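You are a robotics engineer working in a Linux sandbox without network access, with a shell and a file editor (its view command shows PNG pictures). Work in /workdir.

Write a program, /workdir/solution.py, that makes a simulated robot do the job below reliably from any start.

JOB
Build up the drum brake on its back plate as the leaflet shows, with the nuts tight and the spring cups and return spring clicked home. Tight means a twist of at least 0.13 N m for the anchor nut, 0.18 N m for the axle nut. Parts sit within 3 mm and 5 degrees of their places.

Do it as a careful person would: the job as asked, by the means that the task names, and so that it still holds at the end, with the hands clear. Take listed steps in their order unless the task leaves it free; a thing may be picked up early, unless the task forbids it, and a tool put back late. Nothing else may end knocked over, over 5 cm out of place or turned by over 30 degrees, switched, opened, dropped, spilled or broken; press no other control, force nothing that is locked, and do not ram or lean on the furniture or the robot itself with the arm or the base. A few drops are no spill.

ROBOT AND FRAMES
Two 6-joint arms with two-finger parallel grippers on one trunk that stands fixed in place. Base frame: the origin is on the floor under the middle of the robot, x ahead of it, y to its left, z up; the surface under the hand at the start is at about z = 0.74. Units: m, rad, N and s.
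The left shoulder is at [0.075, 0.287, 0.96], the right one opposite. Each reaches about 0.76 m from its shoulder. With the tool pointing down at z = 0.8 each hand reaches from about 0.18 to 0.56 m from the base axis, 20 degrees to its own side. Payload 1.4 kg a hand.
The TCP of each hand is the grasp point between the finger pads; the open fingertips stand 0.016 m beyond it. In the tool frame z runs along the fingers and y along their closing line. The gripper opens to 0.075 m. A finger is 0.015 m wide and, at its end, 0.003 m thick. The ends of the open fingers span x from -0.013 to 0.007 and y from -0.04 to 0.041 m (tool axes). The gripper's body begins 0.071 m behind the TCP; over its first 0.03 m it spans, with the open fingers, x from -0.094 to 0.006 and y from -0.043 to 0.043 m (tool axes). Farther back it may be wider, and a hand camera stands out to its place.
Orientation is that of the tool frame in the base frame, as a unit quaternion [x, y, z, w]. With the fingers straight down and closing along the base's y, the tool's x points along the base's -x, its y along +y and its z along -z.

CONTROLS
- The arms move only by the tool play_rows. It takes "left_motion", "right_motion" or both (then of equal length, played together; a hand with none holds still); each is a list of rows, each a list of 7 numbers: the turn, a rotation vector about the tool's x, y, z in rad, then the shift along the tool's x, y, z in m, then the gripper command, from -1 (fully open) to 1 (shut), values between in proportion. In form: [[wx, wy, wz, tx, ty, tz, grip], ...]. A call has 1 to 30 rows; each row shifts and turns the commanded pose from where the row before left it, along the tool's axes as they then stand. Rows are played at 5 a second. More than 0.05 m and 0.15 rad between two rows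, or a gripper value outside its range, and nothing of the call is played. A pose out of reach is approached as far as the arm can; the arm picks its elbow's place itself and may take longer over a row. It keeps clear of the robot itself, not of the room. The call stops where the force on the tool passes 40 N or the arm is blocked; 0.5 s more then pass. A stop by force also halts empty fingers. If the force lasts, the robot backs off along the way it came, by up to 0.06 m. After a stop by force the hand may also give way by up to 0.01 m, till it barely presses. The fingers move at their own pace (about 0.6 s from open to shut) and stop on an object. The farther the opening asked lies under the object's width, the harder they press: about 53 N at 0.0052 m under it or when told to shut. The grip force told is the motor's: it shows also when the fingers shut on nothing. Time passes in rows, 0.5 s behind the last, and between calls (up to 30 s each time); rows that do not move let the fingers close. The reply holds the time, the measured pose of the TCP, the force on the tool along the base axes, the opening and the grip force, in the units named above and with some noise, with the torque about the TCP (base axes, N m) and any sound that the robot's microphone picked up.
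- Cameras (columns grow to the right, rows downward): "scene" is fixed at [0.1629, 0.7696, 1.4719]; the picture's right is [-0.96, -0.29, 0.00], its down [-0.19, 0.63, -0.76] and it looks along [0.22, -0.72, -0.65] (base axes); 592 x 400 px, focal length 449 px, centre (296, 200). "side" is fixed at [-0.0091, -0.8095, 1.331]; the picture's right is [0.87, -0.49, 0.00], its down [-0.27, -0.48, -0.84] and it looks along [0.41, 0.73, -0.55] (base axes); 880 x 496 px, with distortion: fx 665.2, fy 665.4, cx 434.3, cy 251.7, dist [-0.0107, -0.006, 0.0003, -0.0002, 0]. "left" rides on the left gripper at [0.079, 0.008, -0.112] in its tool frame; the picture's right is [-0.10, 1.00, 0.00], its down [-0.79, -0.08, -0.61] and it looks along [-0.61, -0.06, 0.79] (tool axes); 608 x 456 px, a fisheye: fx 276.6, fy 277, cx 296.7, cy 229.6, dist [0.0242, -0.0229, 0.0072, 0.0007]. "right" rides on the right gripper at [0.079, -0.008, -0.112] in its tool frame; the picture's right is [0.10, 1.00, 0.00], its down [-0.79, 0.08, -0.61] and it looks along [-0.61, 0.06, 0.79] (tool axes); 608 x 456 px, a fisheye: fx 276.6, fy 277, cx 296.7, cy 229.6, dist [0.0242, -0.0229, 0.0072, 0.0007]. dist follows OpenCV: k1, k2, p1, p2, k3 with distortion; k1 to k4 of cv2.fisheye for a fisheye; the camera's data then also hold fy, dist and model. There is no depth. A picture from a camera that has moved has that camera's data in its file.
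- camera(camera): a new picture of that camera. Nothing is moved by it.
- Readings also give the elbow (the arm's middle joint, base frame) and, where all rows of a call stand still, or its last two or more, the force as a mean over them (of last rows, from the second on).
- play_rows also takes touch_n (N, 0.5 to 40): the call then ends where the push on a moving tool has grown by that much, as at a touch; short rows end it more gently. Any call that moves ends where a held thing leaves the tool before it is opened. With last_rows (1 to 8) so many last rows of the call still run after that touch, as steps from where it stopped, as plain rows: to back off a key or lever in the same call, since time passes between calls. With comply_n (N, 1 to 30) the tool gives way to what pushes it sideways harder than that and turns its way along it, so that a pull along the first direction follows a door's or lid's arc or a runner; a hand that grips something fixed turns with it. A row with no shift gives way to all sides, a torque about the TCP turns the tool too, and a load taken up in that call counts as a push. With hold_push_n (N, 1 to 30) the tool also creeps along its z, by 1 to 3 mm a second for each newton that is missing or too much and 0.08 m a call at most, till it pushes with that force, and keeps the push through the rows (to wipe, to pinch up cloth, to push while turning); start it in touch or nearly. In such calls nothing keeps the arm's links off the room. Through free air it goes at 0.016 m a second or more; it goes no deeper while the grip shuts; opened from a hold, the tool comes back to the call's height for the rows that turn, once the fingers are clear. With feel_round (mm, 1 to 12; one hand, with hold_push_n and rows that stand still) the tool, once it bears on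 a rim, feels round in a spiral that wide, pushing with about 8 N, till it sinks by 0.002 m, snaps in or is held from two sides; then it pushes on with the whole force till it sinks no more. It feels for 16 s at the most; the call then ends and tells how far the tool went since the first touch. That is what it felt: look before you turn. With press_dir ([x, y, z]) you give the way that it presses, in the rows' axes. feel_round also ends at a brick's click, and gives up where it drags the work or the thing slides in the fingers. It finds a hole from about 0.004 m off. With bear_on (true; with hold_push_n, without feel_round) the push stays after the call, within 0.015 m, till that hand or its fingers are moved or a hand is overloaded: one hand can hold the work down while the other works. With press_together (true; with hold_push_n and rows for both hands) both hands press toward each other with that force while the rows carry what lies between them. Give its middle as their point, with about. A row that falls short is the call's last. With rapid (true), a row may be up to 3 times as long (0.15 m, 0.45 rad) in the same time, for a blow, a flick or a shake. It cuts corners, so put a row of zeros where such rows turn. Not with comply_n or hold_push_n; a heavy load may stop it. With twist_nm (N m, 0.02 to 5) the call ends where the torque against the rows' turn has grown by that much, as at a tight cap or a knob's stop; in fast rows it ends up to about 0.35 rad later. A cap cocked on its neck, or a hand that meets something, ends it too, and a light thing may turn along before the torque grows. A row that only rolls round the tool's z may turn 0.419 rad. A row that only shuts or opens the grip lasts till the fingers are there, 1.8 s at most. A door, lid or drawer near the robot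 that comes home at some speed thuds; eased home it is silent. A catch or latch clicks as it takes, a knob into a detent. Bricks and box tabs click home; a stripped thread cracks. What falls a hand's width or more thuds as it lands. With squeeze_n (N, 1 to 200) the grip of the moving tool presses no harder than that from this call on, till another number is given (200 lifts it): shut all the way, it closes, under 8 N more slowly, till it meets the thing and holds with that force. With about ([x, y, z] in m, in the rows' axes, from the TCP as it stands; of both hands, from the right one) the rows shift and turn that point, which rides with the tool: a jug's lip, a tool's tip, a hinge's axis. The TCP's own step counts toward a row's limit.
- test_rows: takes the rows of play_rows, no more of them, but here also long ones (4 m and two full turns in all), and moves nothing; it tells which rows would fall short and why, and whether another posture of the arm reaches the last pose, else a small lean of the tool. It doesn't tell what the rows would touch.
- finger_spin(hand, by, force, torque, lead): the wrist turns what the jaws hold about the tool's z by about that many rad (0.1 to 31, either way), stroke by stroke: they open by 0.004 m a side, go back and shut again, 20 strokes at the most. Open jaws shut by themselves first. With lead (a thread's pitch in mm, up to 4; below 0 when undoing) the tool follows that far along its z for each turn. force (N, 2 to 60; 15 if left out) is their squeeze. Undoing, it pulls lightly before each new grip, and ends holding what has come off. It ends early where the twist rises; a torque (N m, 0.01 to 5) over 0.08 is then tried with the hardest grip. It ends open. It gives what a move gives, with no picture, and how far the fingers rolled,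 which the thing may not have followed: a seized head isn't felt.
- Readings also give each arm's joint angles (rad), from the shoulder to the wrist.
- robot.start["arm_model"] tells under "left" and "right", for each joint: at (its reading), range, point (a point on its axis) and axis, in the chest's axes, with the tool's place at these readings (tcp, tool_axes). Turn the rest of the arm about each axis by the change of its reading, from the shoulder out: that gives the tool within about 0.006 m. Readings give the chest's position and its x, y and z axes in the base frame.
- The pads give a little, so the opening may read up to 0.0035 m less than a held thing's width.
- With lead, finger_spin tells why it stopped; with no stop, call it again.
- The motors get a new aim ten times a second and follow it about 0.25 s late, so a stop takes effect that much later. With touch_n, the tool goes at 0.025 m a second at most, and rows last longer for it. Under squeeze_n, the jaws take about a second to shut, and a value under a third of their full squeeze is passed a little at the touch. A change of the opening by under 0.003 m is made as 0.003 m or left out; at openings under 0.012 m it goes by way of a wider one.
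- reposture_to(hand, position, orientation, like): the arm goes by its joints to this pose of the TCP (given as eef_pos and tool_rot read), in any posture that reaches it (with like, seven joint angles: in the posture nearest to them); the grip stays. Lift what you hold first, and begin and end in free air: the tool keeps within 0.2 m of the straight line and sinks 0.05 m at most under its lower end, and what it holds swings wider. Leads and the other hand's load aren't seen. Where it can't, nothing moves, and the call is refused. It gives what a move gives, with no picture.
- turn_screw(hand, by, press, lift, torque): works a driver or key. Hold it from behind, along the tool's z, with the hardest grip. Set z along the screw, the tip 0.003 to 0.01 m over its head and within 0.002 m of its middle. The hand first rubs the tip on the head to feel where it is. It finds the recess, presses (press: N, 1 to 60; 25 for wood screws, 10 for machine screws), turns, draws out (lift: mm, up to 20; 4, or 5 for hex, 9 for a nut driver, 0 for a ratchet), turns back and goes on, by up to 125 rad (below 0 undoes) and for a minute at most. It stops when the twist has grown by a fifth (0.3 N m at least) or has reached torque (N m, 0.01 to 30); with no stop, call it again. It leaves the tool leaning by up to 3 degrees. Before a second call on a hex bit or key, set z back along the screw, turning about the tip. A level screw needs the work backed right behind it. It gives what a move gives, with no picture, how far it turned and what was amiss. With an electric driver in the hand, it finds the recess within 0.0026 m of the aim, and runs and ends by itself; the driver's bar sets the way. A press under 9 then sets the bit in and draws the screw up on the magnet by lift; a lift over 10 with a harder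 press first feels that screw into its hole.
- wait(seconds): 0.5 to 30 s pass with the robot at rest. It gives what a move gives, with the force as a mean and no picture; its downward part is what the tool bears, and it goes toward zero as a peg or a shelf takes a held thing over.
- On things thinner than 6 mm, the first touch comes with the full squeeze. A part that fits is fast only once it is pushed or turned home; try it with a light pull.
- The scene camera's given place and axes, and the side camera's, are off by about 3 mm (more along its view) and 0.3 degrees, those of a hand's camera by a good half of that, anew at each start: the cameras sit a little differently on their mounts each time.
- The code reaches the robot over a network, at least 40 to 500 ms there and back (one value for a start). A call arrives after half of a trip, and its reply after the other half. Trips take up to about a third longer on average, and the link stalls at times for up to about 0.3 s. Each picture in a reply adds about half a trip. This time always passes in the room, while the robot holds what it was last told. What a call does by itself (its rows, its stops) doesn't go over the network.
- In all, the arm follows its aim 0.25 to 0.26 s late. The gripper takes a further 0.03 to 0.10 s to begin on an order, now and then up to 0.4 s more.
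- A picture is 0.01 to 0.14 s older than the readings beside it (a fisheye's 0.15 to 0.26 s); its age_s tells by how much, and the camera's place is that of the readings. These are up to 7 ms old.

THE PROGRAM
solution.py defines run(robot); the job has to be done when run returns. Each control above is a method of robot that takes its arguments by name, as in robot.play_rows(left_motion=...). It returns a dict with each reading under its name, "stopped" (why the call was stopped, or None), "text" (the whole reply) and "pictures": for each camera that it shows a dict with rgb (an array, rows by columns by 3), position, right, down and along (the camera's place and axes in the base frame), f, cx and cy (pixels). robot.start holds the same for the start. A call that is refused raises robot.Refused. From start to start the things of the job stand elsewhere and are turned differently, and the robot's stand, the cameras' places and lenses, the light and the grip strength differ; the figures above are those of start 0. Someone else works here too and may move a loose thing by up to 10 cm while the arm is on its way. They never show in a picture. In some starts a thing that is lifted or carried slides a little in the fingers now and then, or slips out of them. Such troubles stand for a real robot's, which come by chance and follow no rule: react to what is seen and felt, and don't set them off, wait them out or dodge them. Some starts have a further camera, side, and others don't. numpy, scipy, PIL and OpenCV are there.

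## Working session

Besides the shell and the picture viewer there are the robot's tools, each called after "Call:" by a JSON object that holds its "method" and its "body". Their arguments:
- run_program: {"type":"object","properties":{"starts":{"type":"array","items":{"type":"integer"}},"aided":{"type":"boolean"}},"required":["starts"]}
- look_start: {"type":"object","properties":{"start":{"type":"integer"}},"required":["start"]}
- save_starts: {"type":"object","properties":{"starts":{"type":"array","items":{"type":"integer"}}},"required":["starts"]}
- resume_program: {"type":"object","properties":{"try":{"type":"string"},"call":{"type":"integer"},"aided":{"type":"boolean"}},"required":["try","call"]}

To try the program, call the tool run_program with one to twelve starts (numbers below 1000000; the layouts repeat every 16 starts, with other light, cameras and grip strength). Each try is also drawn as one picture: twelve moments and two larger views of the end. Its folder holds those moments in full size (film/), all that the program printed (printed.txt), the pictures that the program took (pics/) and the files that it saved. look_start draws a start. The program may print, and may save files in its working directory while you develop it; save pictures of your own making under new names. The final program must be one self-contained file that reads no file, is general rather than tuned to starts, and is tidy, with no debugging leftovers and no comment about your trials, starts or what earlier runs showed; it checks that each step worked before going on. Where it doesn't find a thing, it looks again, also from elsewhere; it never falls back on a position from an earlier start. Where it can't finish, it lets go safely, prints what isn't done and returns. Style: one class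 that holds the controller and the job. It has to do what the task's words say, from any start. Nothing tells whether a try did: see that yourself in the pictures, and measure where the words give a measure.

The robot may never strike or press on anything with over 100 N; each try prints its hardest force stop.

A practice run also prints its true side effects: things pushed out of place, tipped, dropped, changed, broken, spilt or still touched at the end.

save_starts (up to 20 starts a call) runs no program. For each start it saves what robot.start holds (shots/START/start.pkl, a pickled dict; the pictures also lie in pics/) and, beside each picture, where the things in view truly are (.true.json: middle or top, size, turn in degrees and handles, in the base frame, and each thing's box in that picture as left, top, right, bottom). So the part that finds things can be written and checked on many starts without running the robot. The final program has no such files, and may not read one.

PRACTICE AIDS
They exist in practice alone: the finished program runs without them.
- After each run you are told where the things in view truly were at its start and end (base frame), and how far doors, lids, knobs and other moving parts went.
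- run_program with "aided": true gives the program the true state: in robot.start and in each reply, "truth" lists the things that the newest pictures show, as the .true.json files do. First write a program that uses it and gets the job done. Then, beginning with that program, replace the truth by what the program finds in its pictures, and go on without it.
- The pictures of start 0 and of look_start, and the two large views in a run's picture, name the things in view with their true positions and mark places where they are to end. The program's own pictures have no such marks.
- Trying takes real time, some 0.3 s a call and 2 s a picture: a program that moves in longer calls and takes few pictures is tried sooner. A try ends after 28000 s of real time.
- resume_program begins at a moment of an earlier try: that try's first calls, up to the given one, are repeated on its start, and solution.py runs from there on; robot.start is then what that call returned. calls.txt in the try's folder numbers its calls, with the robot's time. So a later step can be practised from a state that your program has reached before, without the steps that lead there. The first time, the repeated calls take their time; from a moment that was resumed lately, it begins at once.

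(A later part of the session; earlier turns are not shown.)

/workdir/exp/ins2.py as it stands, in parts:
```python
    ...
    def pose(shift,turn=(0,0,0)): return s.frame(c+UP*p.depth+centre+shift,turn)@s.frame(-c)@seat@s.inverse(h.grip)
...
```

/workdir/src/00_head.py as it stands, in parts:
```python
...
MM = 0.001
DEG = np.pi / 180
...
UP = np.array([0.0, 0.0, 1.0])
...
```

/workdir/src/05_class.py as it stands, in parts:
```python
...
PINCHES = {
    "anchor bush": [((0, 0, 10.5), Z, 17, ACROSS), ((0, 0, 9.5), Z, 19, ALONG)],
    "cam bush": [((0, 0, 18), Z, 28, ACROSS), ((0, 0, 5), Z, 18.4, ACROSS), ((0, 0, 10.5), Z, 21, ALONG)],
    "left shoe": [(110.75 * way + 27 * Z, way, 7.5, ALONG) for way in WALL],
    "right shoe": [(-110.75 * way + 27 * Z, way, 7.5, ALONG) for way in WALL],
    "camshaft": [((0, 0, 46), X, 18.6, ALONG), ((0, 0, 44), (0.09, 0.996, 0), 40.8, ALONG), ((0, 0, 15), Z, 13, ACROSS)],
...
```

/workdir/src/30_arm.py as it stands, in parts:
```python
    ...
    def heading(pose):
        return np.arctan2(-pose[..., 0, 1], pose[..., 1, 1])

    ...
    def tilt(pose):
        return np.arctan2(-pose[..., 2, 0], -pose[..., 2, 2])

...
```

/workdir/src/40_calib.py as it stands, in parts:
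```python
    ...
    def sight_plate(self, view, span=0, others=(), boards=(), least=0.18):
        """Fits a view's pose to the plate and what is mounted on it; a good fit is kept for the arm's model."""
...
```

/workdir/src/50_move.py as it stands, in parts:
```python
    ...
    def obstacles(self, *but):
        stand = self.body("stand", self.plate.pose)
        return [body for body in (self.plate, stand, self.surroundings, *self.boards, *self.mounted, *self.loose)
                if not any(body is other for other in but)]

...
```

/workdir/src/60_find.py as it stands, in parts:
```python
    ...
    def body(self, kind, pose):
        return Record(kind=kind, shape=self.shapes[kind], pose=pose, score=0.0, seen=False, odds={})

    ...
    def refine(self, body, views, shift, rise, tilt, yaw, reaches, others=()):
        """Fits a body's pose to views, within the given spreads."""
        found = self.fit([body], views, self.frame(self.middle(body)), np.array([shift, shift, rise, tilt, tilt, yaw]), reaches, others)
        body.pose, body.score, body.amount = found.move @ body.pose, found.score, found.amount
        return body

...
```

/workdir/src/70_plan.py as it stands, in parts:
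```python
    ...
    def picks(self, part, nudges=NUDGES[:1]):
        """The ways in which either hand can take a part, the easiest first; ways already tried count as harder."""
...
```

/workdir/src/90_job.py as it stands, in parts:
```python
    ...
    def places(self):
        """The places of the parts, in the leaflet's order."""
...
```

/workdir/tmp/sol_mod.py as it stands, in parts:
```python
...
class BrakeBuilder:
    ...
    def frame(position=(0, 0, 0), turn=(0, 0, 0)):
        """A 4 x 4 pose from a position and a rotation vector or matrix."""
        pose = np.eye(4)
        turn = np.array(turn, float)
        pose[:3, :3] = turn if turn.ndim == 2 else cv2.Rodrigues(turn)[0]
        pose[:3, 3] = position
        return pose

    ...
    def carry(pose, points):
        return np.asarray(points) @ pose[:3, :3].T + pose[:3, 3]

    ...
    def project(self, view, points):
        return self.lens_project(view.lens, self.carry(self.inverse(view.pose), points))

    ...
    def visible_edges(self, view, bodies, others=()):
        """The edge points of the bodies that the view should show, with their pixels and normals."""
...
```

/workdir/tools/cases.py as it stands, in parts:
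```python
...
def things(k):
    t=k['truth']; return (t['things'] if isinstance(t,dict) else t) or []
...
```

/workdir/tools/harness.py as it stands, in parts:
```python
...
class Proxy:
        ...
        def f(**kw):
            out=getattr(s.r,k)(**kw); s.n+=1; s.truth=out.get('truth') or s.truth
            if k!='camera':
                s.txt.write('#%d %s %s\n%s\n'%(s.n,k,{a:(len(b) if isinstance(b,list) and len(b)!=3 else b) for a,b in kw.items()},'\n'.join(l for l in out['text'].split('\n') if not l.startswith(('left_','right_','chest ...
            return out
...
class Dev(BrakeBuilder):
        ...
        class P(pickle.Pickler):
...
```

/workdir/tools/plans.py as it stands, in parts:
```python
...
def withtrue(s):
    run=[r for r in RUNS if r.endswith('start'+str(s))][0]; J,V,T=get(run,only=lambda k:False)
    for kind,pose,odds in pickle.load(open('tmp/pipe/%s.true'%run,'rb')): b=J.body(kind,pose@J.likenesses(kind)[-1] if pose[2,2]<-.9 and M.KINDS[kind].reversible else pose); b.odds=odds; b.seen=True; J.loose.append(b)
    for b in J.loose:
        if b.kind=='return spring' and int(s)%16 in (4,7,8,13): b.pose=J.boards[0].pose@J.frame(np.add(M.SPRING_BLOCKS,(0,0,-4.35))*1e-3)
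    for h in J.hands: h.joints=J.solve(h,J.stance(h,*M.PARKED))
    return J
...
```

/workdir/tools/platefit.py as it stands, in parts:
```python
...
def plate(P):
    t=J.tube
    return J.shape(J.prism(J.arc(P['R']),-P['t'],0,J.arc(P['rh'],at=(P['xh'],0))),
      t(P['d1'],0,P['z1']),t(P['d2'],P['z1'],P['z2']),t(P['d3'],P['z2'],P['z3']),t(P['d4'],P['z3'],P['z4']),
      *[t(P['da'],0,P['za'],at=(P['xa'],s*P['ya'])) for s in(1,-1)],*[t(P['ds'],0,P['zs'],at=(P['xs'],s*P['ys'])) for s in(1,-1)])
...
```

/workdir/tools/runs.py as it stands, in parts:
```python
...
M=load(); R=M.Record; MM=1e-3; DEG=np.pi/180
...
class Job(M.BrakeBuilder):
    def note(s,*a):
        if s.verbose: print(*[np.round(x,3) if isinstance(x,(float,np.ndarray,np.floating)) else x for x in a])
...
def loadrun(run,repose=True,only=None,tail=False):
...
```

```bash
cd /workdir; export OMP_NUM_THREADS=1 OPENBLAS_NUM_THREADS=1; cat tools/plans.py; cat tmp/k5.py; python tmp/k5.py runs/020_start6[4-9] runs/020_start7[0-8] 2>&1 | cut -c1-330
```

```text
import sys; sys.path.insert(0,'/workdir/tools')
from stock import *
import time
def withtrue(s):
    run=[r for r in RUNS if r.endswith('start'+str(s))][0]; J,V,T=get(run,only=lambda k:False)
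    for kind,pose,odds in pickle.load(open('tmp/pipe/%s.true'%run,'rb')): b=J.body(kind,pose@J.likenesses(kind)[-1] if pose[2,2]<-.9 and M.KINDS[kind].reversible else pose); b.odds=odds; b.seen=True; J.loose.append(b)
    for b in J.loose:
        if b.kind=='return spring' and int(s)%16 in (4,7,8,13): b.pose=J.boards[0].pose@J.frame(np.add(M.SPRING_BLOCKS,(0,0,-4.35))*1e-3)
    for h in J.hands: h.joints=J.solve(h,J.stance(h,*M.PARKED))
    return J
if __name__=='__main__':
  only=os.environ.get('ONLY')
  for s in sys.argv[1:]:
    J=withtrue(s); out=[]; t0=time.time()
    for p in J.places():
        part=max([b for b in J.loose if b.kind==p.kind],key=lambda b:.2*abs(b.pose[2,2])-.3*np.linalg.norm(J.middle(b)-p.pose[:3,3]))
        if not only or any(o in p.kind for o in only.split(',')):
            pick,stage=J.best_plan(part,p); n=1
            near=min(J.hands,key=lambda h:np.linalg.norm(h.shoulder-J.middle(part)))
            if not pick: out.append('%s(t%.0f) NONE[%d]'%(p.kind,tilt(part),len(J.picks(part,M.NUDGES))))
            elif stage is not None or J.least>1.6 or pick.hand is not near and J.tilt(pick.pose)>40*DEG or only: out.append('%s(t%.0f) %s%s t%.0f s%.1f/%.1f%s'%(p.kind,tilt(part),pick.hand.name[0],'' if pick.hand is near else 'X',J.tilt(pick.pose)/DEG,pick.strain,J.least,'' if stage is None else ' via%d'%n))
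        J.loose=[b for b in J.loose if b is not part]; J.mounted.append(J.body(p.kind,p.pose))
    print('L%d'%(int(s)%16),J.plate.pose[:2,3].round(2),'%.0fs'%(time.time()-t0),'; '.join(out),flush=True)
import sys; sys.path.insert(0,'/workdir/tools')
from cases import *
import re
for run in sys.argv[1:]:
    st=pickle.load(open(run+'/state.pkl','rb')); K=st['kept']; P=st['plate']; py=np.arctan2(P[1,0],P[0,0])/DEG
    ends=[(int(l.split()[0]),int(l.split()[4])) for l in open(run+'/log.txt') if 'RESULT' in l]; row={}
    for n,i in ends:
        ks=[k for k in K if k['n']<=n]
        for name in('brake camshaft','left trailer brakeshoe','right trailer brakeshoe'):
            t=next((t for k in ks[::-1][:3] for t in things(k) if t['name']==name),None)
            if t and i>=5: row.setdefault(name,[]).append('%d:%s'%(i,t.get('yaw')) if 'cam' in name else '%d:%s/%.0f'%(i,t.get('yaw'),abs(t['centre'][1]-P[1,3])*1000))
    print(run[-2:],'plate yaw %.1f'%py)
    for k,v in row.items(): print('   ',k[:5],' '.join(v))
64 plate yaw -0.1
    brake 5:92.0 6:90.0 7:114.0 8:114.0 9:114.0 10:114.0 11:114.0 12:114.0 13:114.0 14:114.0 15:114.0 16:114.0 17:114.0 18:114.0
    left  5:-90.0/61 6:-90.0/60 7:-126.0/67 8:-126.0/67 9:-126.0/68 10:-126.0/68 11:-126.0/68 12:-126.0/68 13:-126.0/68 14:-126.0/68 15:-126.0/68 16:-126.0/68 17:-126.0/68 18:-126.0/67
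    right 5:-90.0/60 6:-90.0/60 7:-91.0/62 8:-91.0/62 9:-91.0/62 10:-91.0/62 11:-91.0/62 12:-91.0/62 13:-91.0/62 14:-91.0/62 15:-91.0/62 16:-91.0/62 17:-91.0/62 18:-91.0/61
65 plate yaw 2.3
    brake 5:-88.0 6:-88.0 7:-88.0 8:-88.0 9:-88.0 10:-86.0 11:-86.0 12:-86.0 13:-86.0 14:-86.0 15:-83.0 16:-83.0 17:-83.0 18:-83.0
    left  5:-90.0/63 6:-90.0/64 7:-90.0/64 8:-90.0/64 9:-90.0/64 10:-88.0/62 11:-88.0/62 12:-88.0/62 13:-88.0/62 14:-88.0/62 15:-88.0/61 16:-88.0/61 17:-88.0/61 18:-88.0/61
    right 5:-91.0/60 6:-91.0/60 7:-90.0/59 8:-90.0/59 9:-90.0/59 10:-88.0/61 11:-88.0/61 12:-88.0/61 13:-88.0/61 14:-88.0/61 15:-88.0/61 16:-88.0/61 17:-88.0/61 18:-88.0/61
66 plate yaw -0.0
    brake 5:-15.0 6:-15.0 7:-15.0 8:-15.0 9:-15.0 10:-15.0 11:-15.0 12:-15.0 13:-15.0 14:-15.0 15:-15.0 16:-15.0 17:-15.0 18:-15.0
    left  5:-89.0/62 6:-91.0/61 7:-91.0/61 8:-91.0/61 9:-91.0/61 10:-91.0/61 11:-91.0/61 12:-91.0/61 13:-91.0/61 14:-91.0/61 15:-90.0/62 16:-90.0/62 17:-90.0/62 18:-90.0/62
    right 5:-89.0/59 6:-89.0/59 7:-90.0/60 8:-90.0/60 9:-90.0/60 10:-90.0/60 11:-90.0/60 12:-90.0/60 13:-90.0/60 14:-90.0/60 15:-90.0/60 16:-90.0/60 17:-90.0/60 18:-90.0/60
67 plate yaw -0.0
    brake 5:-12.0 6:-12.0 7:-12.0 8:-12.0 9:-12.0 10:-12.0 11:-12.0 12:-12.0 13:-12.0 14:-12.0 15:-12.0 16:-12.0 17:-12.0 18:-12.0
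    left  5:-89.0/63 6:-90.0/62 7:-90.0/62 8:-90.0/62 9:-90.0/62 10:-90.0/62 11:-90.0/62 12:-90.0/62 13:-90.0/62 14:-90.0/62 15:-90.0/62 16:-90.0/62 17:-90.0/62 18:-90.0/62
    right 5:-89.0/59 6:-89.0/59 7:-91.0/61 8:-91.0/61 9:-91.0/61 10:-91.0/61 11:-91.0/61 12:-91.0/61 13:-91.0/61 14:-91.0/61 15:-91.0/61 16:-91.0/61 17:-91.0/61 18:-91.0/61
68 plate yaw -0.9
    brake 5:91.0 6:91.0 7:74.0 8:74.0 9:74.0 10:74.0 11:74.0 12:74.0 13:74.0 14:74.0 15:78.0 16:78.0 17:78.0
    left  5:-90.0/61 6:-90.0/61 7:-89.0/62 8:-89.0/62 9:-90.0/62 10:-89.0/62 11:-89.0/62 12:-89.0/62 13:-89.0/62 14:-89.0/62 15:-91.0/60 16:-91.0/60 17:-91.0/60
    right 5:-90.0/61 6:-90.0/61 7:-91.0/61 8:-91.0/61 9:-91.0/61 10:-91.0/61 11:-91.0/61 12:-91.0/61 13:-91.0/61 14:-91.0/61 15:-91.0/62 16:-91.0/62 17:-91.0/62
69 plate yaw -0.2
    brake 5:87.0 6:87.0 7:83.0 8:83.0 9:83.0 10:83.0 11:83.0 12:83.0 13:83.0 14:83.0 15:83.0 16:83.0 17:83.0 18:83.0
    left  5:-90.0/60 6:-90.0/61 7:-90.0/61 8:-90.0/61 9:-90.0/61 10:-90.0/61 11:-90.0/61 12:-90.0/61 13:-90.0/61 14:-90.0/61 15:-90.0/60 16:-90.0/60 17:-90.0/60 18:-90.0/60
    right 5:-90.0/62 6:-90.0/62 7:-91.0/63 8:-91.0/63 9:-91.0/63 10:-91.0/63 11:-91.0/63 12:-91.0/63 13:-91.0/63 14:-91.0/63 15:-89.0/61 16:-89.0/61 17:-89.0/61 18:-89.0/61
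70 plate yaw 0.0
    brake 5:89.0 6:87.0 7:90.0 8:90.0 9:90.0 10:89.0 11:89.0 12:89.0 13:89.0 14:89.0 15:89.0 16:89.0 17:89.0 18:89.0
    left  5:-89.0/61 6:-90.0/60 7:-90.0/61 8:-90.0/61 9:-90.0/61 10:-90.0/61 11:-90.0/62 12:-90.0/62 13:-90.0/62 14:-90.0/62 15:-90.0/62 16:-90.0/62 17:-90.0/62 18:-90.0/62
    right 5:-90.0/62 6:-90.0/62 7:-90.0/61 8:-90.0/61 9:-90.0/61 10:-90.0/61 11:-90.0/61 12:-90.0/61 13:-90.0/61 14:-90.0/61 15:-90.0/61 16:-90.0/61 17:-90.0/61 18:-90.0/61
71 plate yaw -0.1
    brake 5:-63.0 6:-63.0 7:-63.0 8:-63.0 9:-63.0 10:-63.0 11:-63.0 12:-63.0 13:-63.0 14:-63.0 15:-63.0 16:-63.0 17:-63.0 18:-63.0
    left  5:-89.0/63 6:-89.0/63 7:-89.0/63 8:-89.0/63 9:-89.0/63 10:-89.0/63 11:-89.0/63 12:-89.0/63 13:-89.0/63 14:-89.0/63 15:-89.0/63 16:-89.0/63 17:-89.0/63 18:-89.0/63
    right 5:-89.0/59 6:-89.0/59 7:-89.0/59 8:-89.0/59 9:-89.0/59 10:-89.0/59 11:-89.0/59 12:-89.0/60 13:-89.0/60 14:-89.0/60 15:-89.0/60 16:-89.0/60 17:-89.0/60 18:-89.0/60
72 plate yaw 0.4
    brake 5:-90.0 6:-90.0 7:-90.0 8:-90.0 9:-90.0 10:-90.0 11:-90.0 12:-90.0 13:-90.0 14:-90.0 15:-81.0 16:-81.0 17:-81.0 18:-81.0
    left  5:-89.0/61 6:-89.0/61 7:-89.0/61 8:-89.0/61 9:-89.0/61 10:-89.0/61 11:-89.0/61 12:-89.0/61 13:-89.0/61 14:-89.0/61 15:-89.0/61 16:-89.0/61 17:-89.0/61 18:-89.0/61
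    right 5:-89.0/61 6:-89.0/61 7:-89.0/61 8:-89.0/61 9:-89.0/62 10:-89.0/62 11:-89.0/62 12:-89.0/62 13:-89.0/62 14:-89.0/62 15:-90.0/62 16:-90.0/62 17:-90.0/62 18:-90.0/62
73 plate yaw -0.1
77 plate yaw -0.1
    brake 5:80.0 6:80.0 7:80.0 8:80.0 9:80.0 10:80.0 11:80.0 12:80.0 13:80.0 14:80.0 15:80.0
    left  5:-90.0/61 6:-91.0/60 7:-91.0/60 8:-90.0/61 9:-90.0/61 10:-90.0/61 11:-90.0/61 12:-90.0/61 13:-90.0/61 14:-90.0/61 15:-91.0/60
    right 5:-89.0/60 6:-89.0/60 7:-91.0/62 8:-91.0/62 9:-91.0/62 10:-91.0/62 11:-91.0/62 12:-91.0/62 13:-91.0/62 14:-91.0/62 15:-91.0/62
78 plate yaw 0.4
```

```bash
cd /workdir; export OMP_NUM_THREADS=1 OPENBLAS_NUM_THREADS=1; cat > tmp/t1.py <<'E'
import sys; sys.path.insert(0,'/workdir/tools')
from plans import *
print([r[-12:] for r in RUNS])
done=set()
for r in RUNS:
    s=r.split('start')[1]
    J=withtrue(s); J.loose=[]; key=round(J.plate.pose[0,3],2)
    if key in done: continue
    done.add(key); out=[]
    for i,p in enumerate(J.places()):
        J.mounted.append(J.body(p.kind,p.pose))
        if i in (5,7,15,18):
            cam=J.mounted[5]; p0=cam.pose.copy(); o=[]
            for yaw in (0,-8,8,-20,20):
                cam.pose=p0@J.frame(turn=(0,0,yaw*DEG)); P=J.picks(cam,M.NUDGES)
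                o.append('%d:'%yaw+('%s w%.0f t%.0f h%.0f s%.1f'%(P[0].hand.name[0],P[0].width/MM,J.tilt(P[0].pose)/DEG,J.heading(P[0].pose)/DEG,P[0].strain) if P else 'NONE'))
            cam.pose=p0; print(key,i,' | '.join(o),flush=True)
E
python tmp/t1.py
```

```text
['017_start32', '017_start33', '017_start34', '017_start35', '017_start36', '017_start37', '017_start39', '017_start40', '017_start41', '017_start44', '017_start45', '017_start46', '016_start22', '016_start26', '016_start27', '016_start31']
0.41 5 0:r w41 t10 h85 s0.0 | -8:r w41 t10 h77 s0.0 | 8:r w41 t10 h93 s0.0 | -20:r w41 t10 h65 s0.0 | 20:l w41 t25 h-75 s0.1
0.41 7 0:r w41 t10 h85 s0.0 | -8:r w41 t10 h77 s0.0 | 8:r w41 t10 h93 s0.0 | -20:r w41 t15 h65 s0.0 | 20:l w41 t25 h-75 s0.1
0.41 15 0:r w41 t10 h85 s0.4 | -8:r w41 t10 h77 s0.3 | 8:r w41 t10 h93 s0.3 | -20:r w41 t10 h65 s0.2 | 20:r w41 t10 h105 s0.3
0.41 18 0:l w41 t58 h-95 s0.9 | -8:l w41 t-25 h77 s0.6 | 8:r w41 t50 h93 s1.0 | -20:r w41 t10 h65 s1.0 | 20:r w41 t-20 h-75 s0.5
0.46 5 0:r w41 t25 h85 s0.1 | -8:r w41 t25 h77 s0.1 | 8:r w41 t30 h93 s0.1 | -20:r w41 t20 h65 s0.0 | 20:l w41 t30 h-75 s0.1
0.46 7 0:r w41 t25 h85 s0.1 | -8:r w41 t25 h77 s0.1 | 8:r w41 t30 h93 s0.1 | -20:r w41 t20 h65 s0.0 | 20:l w41 t30 h-75 s0.1
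0.46 15 0:r w41 t25 h85 s0.5 | -8:r w41 t25 h77 s0.4 | 8:r w41 t30 h93 s0.5 | -20:r w41 t20 h65 s0.3 | 20:l w41 t30 h-75 s0.4
0.46 18 0:l w41 t58 h-95 s0.9 | -8:l w41 t60 h-103 s0.9 | 8:r w41 t50 h93 s1.0 | -20:r w41 t20 h65 s1.7 | 20:r w41 t52 h105 s0.8
0.61 5 0:NONE | -8:NONE | 8:r w19 t45 h8 s2.7 | -20:r w41 t60 h65 s0.5 | 20:NONE
0.61 7 0:NONE | -8:NONE | 8:NONE | -20:r w41 t60 h65 s1.0 | 20:NONE
0.61 15 0:NONE | -8:NONE | 8:NONE | -20:r w41 t60 h65 s1.0 | 20:NONE
0.61 18 0:NONE | -8:NONE | 8:NONE | -20:NONE | 20:NONE
0.51 5 0:r w41 t48 h85 s0.3 | -8:r w41 t40 h77 s0.2 | 8:l w41 t60 h-87 s1.1 | -20:r w41 t35 h65 s0.1 | 20:l w41 t52 h-75 s0.3
0.51 7 0:r w41 t48 h85 s0.3 | -8:r w41 t40 h77 s0.2 | 8:l w41 t60 h-87 s1.1 | -20:r w41 t35 h65 s0.1 | 20:l w41 t52 h-75 s0.3
0.51 15 0:r w41 t48 h85 s0.7 | -8:r w41 t40 h77 s0.5 | 8:l w41 t60 h-87 s1.5 | -20:r w41 t35 h65 s0.4 | 20:l w41 t52 h-75 s0.6
0.51 18 0:r w41 t55 h85 s1.7 | -8:r w41 t40 h77 s2.8 | 8:l w41 t60 h-87 s2.0 | -20:NONE | 20:NONE
0.56 5 0:r w19 t45 h-0 s2.2 | -8:r w41 t60 h77 s0.7 | 8:r w19 t40 h8 s2.0 | -20:r w41 t52 h65 s0.3 | 20:r w19 t40 h20 s2.0
0.56 7 0:NONE | -8:r w41 t60 h77 s0.7 | 8:NONE | -20:r w41 t50 h65 s0.4 | 20:NONE
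0.56 15 0:NONE | -8:r w41 t60 h77 s1.0 | 8:NONE | -20:r w41 t50 h65 s0.4 | 20:NONE
0.56 18 0:NONE | -8:NONE | 8:NONE | -20:NONE | 20:NONETraceback (most recent call last):
  File "/workdir/tmp/t1.py", line 7, in <module>
    J=withtrue(s); J.loose=[]; key=round(J.plate.pose[0,3],2)
  File "/workdir/tools/plans.py", line 6, in withtrue
    for kind,pose,odds in pickle.load(open('tmp/pipe/%s.true'%run,'rb')): b=J.body(kind,pose@J.likenesses(kind)[-1] if pose[2,2]<-.9 and M.KINDS[kind].reversible else pose); b.odds=odds; b.seen=True; J.loose.append(b)
                                      ~~~~^^^^^^^^^^^^^^^^^^^^^^^^^^^^^
FileNotFoundError: [Errno 2] No such file or directory: 'tmp/pipe/017_start46.true'
```

```bash
cd /workdir; export OMP_NUM_THREADS=1 OPENBLAS_NUM_THREADS=1; cat > tmp/t1.py <<'E'
import sys; sys.path.insert(0,'/workdir/tools')
from plans import *
head=np.array([(9.3, -21), (9.3, 7.9), (5.7, 16), (-1, 20.4)])
for r in RUNS:
    s=r.split('start')[1]
    if int(s)%16 not in (4,10,13,5,8,11): continue
    J=withtrue(s); J.loose=[]; key=J.plate.pose[:2,3].round(2)
    for i,p in enumerate(J.places()):
        J.mounted.append(J.body(p.kind,p.pose))
        if i in (15,):
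            cam=J.mounted[5]; p0=cam.pose.copy()
            for phi in (-48,-36,-24,5,33,'a','b'):
              o=[]
              if phi in('a','b'): M.PINCHES['camshaft']=[((0,14 if phi=='a' else -14,46),M.X,18,True)]
              else: d=np.array([np.sin(phi*DEG),np.cos(phi*DEG),0]); M.PINCHES['camshaft']=[((0,0,45),d,2*np.abs(head@d[:2]).max(),True)]
              for yaw in (0,-8,8,-20,20):
                cam.pose=p0@J.frame(turn=(0,0,yaw*DEG)); P=J.picks(cam,M.NUDGES)
                o.append('%d:'%yaw+('%s w%.0f t%.0f h%.0f s%.1f'%(P[0].hand.name[0],P[0].width/MM,J.tilt(P[0].pose)/DEG,J.heading(P[0].pose)/DEG,P[0].strain) if P else 'NONE'))
              cam.pose=p0; print(key,phi,' | '.join(o),flush=True)
E
python tmp/t1.py
```

```text
[ 0.61 -0.08] -48 0:NONE | -8:NONE | 8:NONE | -20:NONE | 20:NONE
[ 0.61 -0.08] -36 0:NONE | -8:NONE | 8:NONE | -20:NONE | 20:NONE
[ 0.61 -0.08] -24 0:NONE | -8:NONE | 8:NONE | -20:NONE | 20:NONE
[ 0.61 -0.08] 5 0:NONE | -8:NONE | 8:NONE | -20:r w40 t60 h65 s0.9 | 20:NONE
[ 0.61 -0.08] 33 0:r w33 t55 h57 s1.8 | -8:r w33 t50 h49 s2.3 | 8:r w33 t60 h65 s1.5 | -20:NONE | 20:NONE
[ 0.61 -0.08] a 0:NONE | -8:NONE | 8:NONE | -20:NONE | 20:NONE
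[ 0.61 -0.08] b 0:r w18 t50 h-0 s2.5 | -8:NONE | 8:NONE | -20:NONE | 20:NONE
[ 0.51 -0.07] -48 0:l w42 t45 h-42 s2.5 | -8:l w42 t45 h-50 s1.1 | 8:NONE | -20:l w42 t45 h-62 s0.3 | 20:NONE
[ 0.51 -0.07] -36 0:l w45 t45 h-54 s0.6 | -8:l w45 t48 h-62 s0.4 | 8:l w45 t45 h-46 s1.7 | -20:l w45 t52 h-74 s0.7 | 20:NONE
[ 0.51 -0.07] -24 0:l w46 t48 h-66 s0.5 | -8:l w46 t52 h-74 s0.7 | 8:l w46 t45 h-58 s0.3 | -20:l w46 t60 h-86 s1.1 | 20:l w46 t45 h-46 s1.5
[ 0.51 -0.07] 5 0:r w40 t50 h85 s0.6 | -8:r w40 t40 h77 s0.4 | 8:l w40 t60 h-87 s1.4 | -20:r w40 t35 h65 s0.2 | 20:l w40 t52 h-75 s0.5
[ 0.51 -0.07] 33 0:r w33 t30 h57 s0.7 | -8:r w33 t40 h49 s1.8 | 8:r w33 t35 h65 s0.2 | -20:NONE | 20:r w33 t40 h77 s0.2
[ 0.51 -0.07] a 0:r w18 t30 h-0 s1.8 | -8:NONE | 8:NONE | -20:NONE | 20:NONE
[ 0.51 -0.07] b 0:r w18 t35 h-0 s1.6 | -8:NONE | 8:NONE | -20:NONE | 20:NONE
[ 0.51 -0.08] -48 0:r w42 t35 h-42 s2.1 | -8:l w42 t40 h-50 s0.9 | 8:NONE | -20:l w42 t45 h-62 s0.3 | 20:NONE
[ 0.51 -0.08] -36 0:l w45 t45 h-54 s0.6 | -8:l w45 t45 h-62 s0.4 | 8:l w45 t40 h-46 s1.2 | -20:l w45 t50 h-74 s0.7 | 20:NONE
[ 0.51 -0.08] -24 0:l w46 t45 h-66 s0.5 | -8:l w46 t50 h-74 s0.7 | 8:l w46 t45 h-58 s0.3 | -20:r w46 t-15 h-86 s0.7 | 20:l w46 t40 h-46 s1.0
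[ 0.51 -0.08] 5 0:r w40 t30 h85 s0.4 | -8:r w40 t25 h77 s0.3 | 8:r w40 t35 h93 s0.5 | -20:r w40 t20 h65 s0.2 | 20:l w40 t50 h-75 s0.5
[ 0.51 -0.08] 33 0:r w33 t25 h57 s0.7 | -8:r w33 t40 h49 s1.8 | 8:r w33 t25 h65 s0.1 | -20:NONE | 20:r w33 t25 h77 s0.1
[ 0.51 -0.08] a 0:r w18 t30 h-0 s1.8 | -8:NONE | 8:NONE | -20:NONE | 20:NONE
[ 0.51 -0.08] b 0:r w18 t25 h-0 s1.5 | -8:r w18 t25 h-8 s2.5 | 8:r w18 t25 h8 s2.5 | -20:NONE | 20:NONE
[ 0.56 -0.03] -48 0:l w42 t50 h-42 s3.7 | -8:NONE | 8:NONE | -20:l w42 t58 h-62 s0.8 | 20:NONE
[ 0.56 -0.03] -36 0:l w45 t52 h-54 s2.2 | -8:l w45 t58 h-62 s0.6 | 8:l w45 t50 h-46 s3.0 | -20:NONE | 20:NONE
[ 0.56 -0.03] -24 0:l w46 t60 h-66 s0.7 | -8:NONE | 8:l w46 t55 h-58 s0.8 | -20:NONE | 20:l w46 t50 h-46 s3.0
[ 0.56 -0.03] 5 0:NONE | -8:r w40 t60 h77 s1.0 | 8:NONE | -20:r w40 t50 h65 s0.4 | 20:NONE
[ 0.56 -0.03] 33 0:r w33 t48 h57 s1.1 | -8:r w33 t45 h49 s1.8 | 8:r w33 t52 h65 s0.9 | -20:NONE | 20:r w33 t60 h77 s0.9
[ 0.56 -0.03] a 0:r w18 t40 h-0 s3.0 | -8:NONE | 8:NONE | -20:NONE | 20:NONE
[ 0.56 -0.03] b 0:r w18 t48 h-0 s2.2 | -8:NONE | 8:NONE | -20:NONE | 20:NONE
[ 0.56 -0.07] -48 0:NONE | -8:NONE | 8:NONE | -20:l w42 t60 h-62 s1.0 | 20:NONE
[ 0.56 -0.07] -36 0:l w45 t58 h-54 s2.3 | -8:l w45 t60 h-62 s0.8 | 8:NONE | -20:NONE | 20:NONE
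[ 0.56 -0.07] -24 0:l w46 t60 h-66 s1.5 | -8:NONE | 8:l w46 t58 h-58 s1.1 | -20:NONE | 20:NONE
[ 0.56 -0.07] 5 0:NONE | -8:r w40 t58 h77 s0.6 | 8:NONE | -20:r w40 t45 h65 s0.3 | 20:NONE
[ 0.56 -0.07] 33 0:r w33 t40 h57 s0.9 | -8:r w33 t40 h49 s1.8 | 8:r w33 t45 h65 s0.7 | -20:NONE | 20:r w33 t58 h77 s0.5
[ 0.56 -0.07] a 0:r w18 t35 h-0 s2.3 | -8:NONE | 8:NONE | -20:NONE | 20:NONE
[ 0.56 -0.07] b 0:r w18 t40 h-0 s1.6 | -8:NONE | 8:NONE | -20:NONE | 20:NONE
[0.51 0.07] -48 0:l w42 t35 h-42 s2.1 | -8:l w42 t30 h-50 s0.7 | 8:NONE | -20:l w42 t30 h-62 s0.2 | 20:NONE
[0.51 0.07] -36 0:l w45 t30 h-54 s0.1 | -8:l w45 t30 h-62 s0.3 | 8:l w45 t30 h-46 s0.9 | -20:l w45 t35 h-74 s0.6 | 20:NONE
[0.51 0.07] -24 0:l w46 t30 h-66 s0.4 | -8:l w46 t35 h-74 s0.6 | 8:l w46 t30 h-58 s0.3 | -20:l w46 t45 h-86 s0.9 | 20:l w46 t30 h-46 s0.8
[0.51 0.07] 5 0:r w40 t60 h85 s1.4 | -8:r w40 t55 h77 s0.6 | 8:l w40 t45 h-87 s0.6 | -20:r w40 t50 h65 s0.3 | 20:l w40 t35 h-75 s0.4
[0.51 0.07] 33 0:r w33 t45 h57 s1.1 | -8:r w33 t45 h49 s1.8 | 8:r w33 t48 h65 s0.9 | -20:NONE | 20:r w33 t55 h77 s0.4
[0.51 0.07] a 0:l w18 t30 h-0 s1.8 | -8:NONE | 8:NONE | -20:NONE | 20:NONE
[0.51 0.07] b 0:l w18 t30 h-0 s1.5 | -8:NONE | 8:NONE | -20:NONE | 20:NONE
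```

```bash
cd /workdir; export OMP_NUM_THREADS=1 OPENBLAS_NUM_THREADS=1; cat > src/87_cam.py <<'E'

    # ------------------------------------------------------------------ keeping the camshaft square

    def sight_cam(self, cam, views):
        """Fits the mounted camshaft's turn to views; gives by how much it stands askew, or None where they don't show it."""
        fits = [self.refine(self.body(cam.kind, cam.pose @ self.frame(turn=UP * turn * DEG)), views, 0.7 * MM, 0.7 * MM, 0, 0.08,
                            (3, 2, 1.2, 0.8), self.obstacles(cam)) for turn in (0, *range(-45, 46, 10))]
        fit = max(fits, key=lambda fit: fit.score + 0.03 * (fit is fits[0]))
        askew = (self.heading(fit.pose) - self.heading(self.plate.pose)) % np.pi - np.pi / 2
        self.note("cam", fit.score, fit.amount, askew / DEG, (fit.pose - cam.pose)[:3, 3] / MM)  #dev
        self.last_fit = fit  #dev
        if fit.score < 0.2:
            return None
        cam.pose = self.frame(cam.pose[:3, 3], fit.pose[:3, :3])
        return askew
E
cat > tmp/t2.py <<'E'
import sys; sys.path.insert(0,'/workdir/tools')
from cases import *
import time
for s in sys.argv[1:]:
    run='runs/020_start'+s
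    J,V,T=loadrun(run,repose=False,only=lambda k:(k['tag'] or '') in('check camshaft','check roller','check return spring','check hub','check axle nut') and (k['tag']=='check camshaft' or any(m[0]=='camshaft' for m in k['mounted'])))
    py=J.heading(J.plate.pose)/DEG; out=[]
    for v in V:
        J.mounted=[J.body(*m) for m in v.mounted]; J.plate.pose=J.plate.pose
        t=[t for t in things(vars(v)) if t['name']=='brake camshaft']
        sg=J.sight_plate(v,6)
        if sg: v.pose=J.plate.pose@sg.camera
        cam=next((b for b in J.mounted if b.kind=='camshaft'),None) or J.body('camshaft',J.plate.pose@J.frame((.082,0,-.0155),(0,0,np.pi/2)))
        if v.tag=='check return spring' or v.tag=='check roller':
            for p in J.places():
                if p.kind==v.tag[6:] and not any(np.allclose(b.pose[:2,3],p.pose[:2,3],atol=.006) and b.kind==p.kind for b in J.mounted): J.mounted.append(J.body(p.kind,p.pose)); break
        t0=time.time(); a=J.sight_cam(cam,[v]); f=J.last_fit
        tru=(t[0]['yaw']-py)%180-90 if t else np.nan
        out.append('%s %.2f/%.0f %s(%.0f)'%(v.tag[6:9],f.score,f.amount,'%.1f'%((J.heading(f.pose)/DEG-py)%180-90),tru))
    print(s,' | '.join(out),'%.1fs'%(time.time()-t0),flush=True)
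E
(python tmp/t2.py 64 65 68 & python tmp/t2.py 69 70 72 77; wait)
```

```text
64 cam 0.43/101 1.3(2) | rol 0.27/110 0.2(0) | rol 0.47/74 26.2(24) | hub 0.28/43 27.7(24) | axl 0.38/50 24.0(24) | axl 0.37/76 24.5(24) | axl 0.38/50 24.3(24) | axl 0.42/47 25.0(24) | axl 0.40/46 24.3(24) | axl 0.39/46 23.0(24) | axl 0.39/48 22.9(24) | axl 0.39/44 22.5(24) | axl 0.41/44 25.0(24) | axl 0.41/43 23.5(24) | axl 0.40/45 25.2(24) | axl 0.41/45 24.1(24) | axl 0.42/44 23.6(24) | axl 0.40/37 26.0(24) | axl 0.14/7 24.4(24) 0.2s
69 cam 0.19/10 10.9(-3) | cam 0.38/115 -4.0(-3) | cam 0.39/120 -2.5(-3) | rol 0.37/94 -2.1(-3) | rol 0.32/90 -5.2(-7) | ret 0.34/95 -0.1(-7) | ret 0.16/6 10.6(-7) | ret 0.44/92 -6.1(-7) | hub 0.24/64 -7.3(-7) | axl 0.34/41 -6.5(-7) | axl 0.36/77 -7.4(-7) | axl 0.12/23 34.5(-7) | axl 0.09/25 -6.2(-7) | axl 0.08/23 -5.8(-7) | axl 0.14/21 27.2(-7) | axl 0.12/24 26.8(-7) | axl 0.16/24 34.6(-7) | axl 0.15/17 -12.0(-7) | axl 0.13/23 34.4(-7) | axl 0.12/17 -11.7(-7) | axl 0.34/79 -7.1(-7) | axl 0.00/0 0.0(-7) 0.2s
70 cam 0.39/81 1.3(-1) | rol 0.23/112 -2.7(-3) | rol 0.51/102 0.2(-0) | hub 0.25/46 -1.6(-1) | axl 0.41/47 -1.9(-1) | axl 0.36/74 -0.9(-1) | axl 0.08/8 0.2(-1) | axl 0.08/8 0.1(-1) | axl 0.10/8 0.2(-1) | axl 0.10/3 -2.9(-1) | axl 0.09/7 0.5(-1) | axl 0.08/5 0.8(-1) | axl 0.10/8 0.4(-1) | axl 0.07/3 1.0(-1) | axl 0.09/7 0.1(-1) | axl 0.34/63 -0.8(-1) | axl 0.06/8 43.6(-1) 0.3s
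65 cam 0.37/105 -0.6(-0) | rol 0.44/83 -1.9(-0) | rol 0.51/75 -1.6(-0) | ret 0.30/94 4.8(5) | hub 0.35/54 8.6(5) | axl 0.32/42 6.0(5) | axl 0.32/75 4.4(5) | axl 0.09/19 36.2(5) | axl 0.11/22 33.3(5) | axl 0.09/21 29.9(5) | axl 0.04/10 0.1(5) | axl 0.07/15 25.7(5) | axl 0.07/6 0.5(5) | axl 0.07/7 -0.2(5) | axl 0.05/4 -0.0(5) | axl 0.05/5 0.4(5) | axl 0.16/55 4.0(5) | axl 0.05/6 44.9(5) 0.2s
68 cam 0.05/19 23.4(2) | cam 0.26/80 0.1(2) | cam 0.25/89 0.1(2) | rol 0.27/103 -0.5(2) | rol 0.27/77 -2.4(-0) | rol 0.26/77 0.2(-0) | rol 0.25/56 0.9(-0) | rol 0.14/77 -1.5(-9) | rol 0.21/77 -7.3(-9) | rol 0.06/37 1.7(-9) | rol 0.24/88 -16.9(-21) | rol 0.18/68 -14.4(-21) | rol 0.04/35 -44.5(-21) | rol 0.21/90 -17.2(-15) | rol 0.31/78 -16.2(-15) | rol 0.26/47 -16.6(-15) | hub 0.19/64 -10.8(-11) 0.3s
72 cam 0.39/105 0.8(-0) | rol 0.39/94 0.9(-0) | rol 0.36/86 0.6(-0) | ret 0.51/95 8.9(9) | hub 0.31/53 6.9(9) | axl 0.37/46 7.0(9) | axl 0.41/74 8.1(9) | axl 0.11/24 4.1(9) | axl 0.16/18 38.2(9) | axl 0.13/18 34.8(9) | axl 0.17/17 35.7(9) | axl 0.11/18 37.0(9) | axl 0.09/12 6.5(9) | axl 0.14/13 36.9(9) | axl 0.12/16 37.8(9) | axl 0.10/17 37.4(9) | axl 0.41/58 8.4(9) | axl 0.00/0 0.0(9) 0.2s
77  0.3s
```

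```bash
cd /workdir; export OMP_NUM_THREADS=1 OPENBLAS_NUM_THREADS=1; cat > tmp/t3.py <<'E'
import sys; sys.path.insert(0,'/workdir/tools')
from cases import *
ims=[]
for s,tag,idx in (('69','check return spring',0),('69','check return spring',2),('65','check return spring',0),('68','check roller',6),('70','check camshaft',0),('64','check roller',1)):
    run='runs/020_start'+s
    J,V,T=loadrun(run,repose=False,only=lambda k:k['tag']==tag); v=V[idx]
    J.mounted=[J.body(*m) for m in v.mounted]; sg=J.sight_plate(v,6); v.pose=J.plate.pose@sg.camera
    cam=next((b for b in J.mounted if b.kind=='camshaft'),None) or J.body('camshaft',J.plate.pose@J.frame((.082,0,-.0155),(0,0,np.pi/2)))
    fits=[J.refine(J.body(cam.kind,cam.pose@J.frame(turn=M.UP*t*DEG)),[v],.7*MM,.7*MM,0,.08,(3,2,1.2,.8),J.obstacles(cam)) for t in range(-20,21,5)]
    print(s,[(round((J.heading(f.pose)-J.heading(J.plate.pose))/DEG%180-90,1),round(f.score,2)) for f in fits],[t['yaw'] for t in things(vars(v)) if 'camsh' in t['name']])
    f=max(fits,key=lambda f:f.score); c=J.carry(J.plate.pose,(.082,0,.03)); p=J.project(v,c); k=5; o=np.round(p).astype(int)-[45,45]
    im=cv2.resize(np.pad(v.rgb,((50,50),(50,50),(0,0)))[o[1]+50:o[1]+140,o[0]+50:o[0]+140,::-1],None,fx=k,fy=k,interpolation=cv2.INTER_CUBIC); im=(255*(im/255.)**.75).astype(np.uint8)
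    for q in J.visible_edges(v,[f],J.obstacles(cam)).pixels: cv2.circle(im,tuple(np.round((q-o+.5)*k-.5).astype(int)),1,(0,255,0),-1)
    ims.append(im)
cv2.imwrite('tmp/m.png',np.vstack([np.hstack(ims[:3]),np.hstack(ims[3:])]))
E
python tmp/t3.py
```

```text
69 [(np.float64(-8.6), np.float64(0.3)), (np.float64(-5.3), np.float64(0.32)), (np.float64(-2.9), np.float64(0.34)), (np.float64(-1.3), np.float64(0.34)), (np.float64(-0.1), np.float64(0.34)), (np.float64(0.9), np.float64(0.32)), (np.float64(1.9), np.float64(0.31)), (np.float64(3.0), np.float64(0.3)), (np.float64(4.4), np.float64(0.27))] [83.0]
69 [(np.float64(-7.0), np.float64(0.45)), (np.float64(-6.8), np.float64(0.44)), (np.float64(-6.6), np.float64(0.44)), (np.float64(-6.3), np.float64(0.44)), (np.float64(-6.1), np.float64(0.44)), (np.float64(-5.9), np.float64(0.44)), (np.float64(-5.7), np.float64(0.43)), (np.float64(-5.4), np.float64(0.43)), (np.float64(-5.0), np.float64(0.42))] [83.0]
65 [(np.float64(-8.1), np.float64(0.14)), (np.float64(-2.1), np.float64(0.19)), (np.float64(3.0), np.float64(0.27)), (np.float64(4.0), np.float64(0.29)), (np.float64(4.8), np.float64(0.3)), (np.float64(5.3), np.float64(0.3)), (np.float64(5.7), np.float64(0.3)), (np.float64(10.3), np.float64(0.2)), (np.float64(10.6), np.float64(0.19))] [-83.0]
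68 [(np.float64(-16.8), np.float64(0.05)), (np.float64(-12.5), np.float64(0.06)), (np.float64(-6.0), np.float64(0.03)), (np.float64(-1.1), np.float64(0.06)), (np.float64(0.6), np.float64(0.06)), (np.float64(8.0), np.float64(0.03)), (np.float64(13.3), np.float64(0.03)), (np.float64(14.3), np.float64(0.0)), (np.float64(20.7), np.float64(-0.04))] [80.0]
70 [(np.float64(-9.8), np.float64(0.2)), (np.float64(-1.9), np.float64(0.39)), (np.float64(0.9), np.float64(0.4)), (np.float64(1.1), np.float64(0.4)), (np.float64(1.3), np.float64(0.39)), (np.float64(1.4), np.float64(0.39)), (np.float64(1.9), np.float64(0.38)), (np.float64(3.5), np.float64(0.38)), (np.float64(3.9), np.float64(0.37))] [89.0]
64 [(np.float64(-20.7), np.float64(-0.02)), (np.float64(-15.9), np.float64(-0.02)), (np.float64(-8.8), np.float64(-0.0)), (np.float64(4.7), np.float64(0.07)), (np.float64(22.3), np.float64(0.37)), (np.float64(24.0), np.float64(0.45)), (np.float64(25.3), np.float64(0.49)), (np.float64(26.2), np.float64(0.47)), (np.float64(26.5), np.float64(0.45))] [114.0]
```

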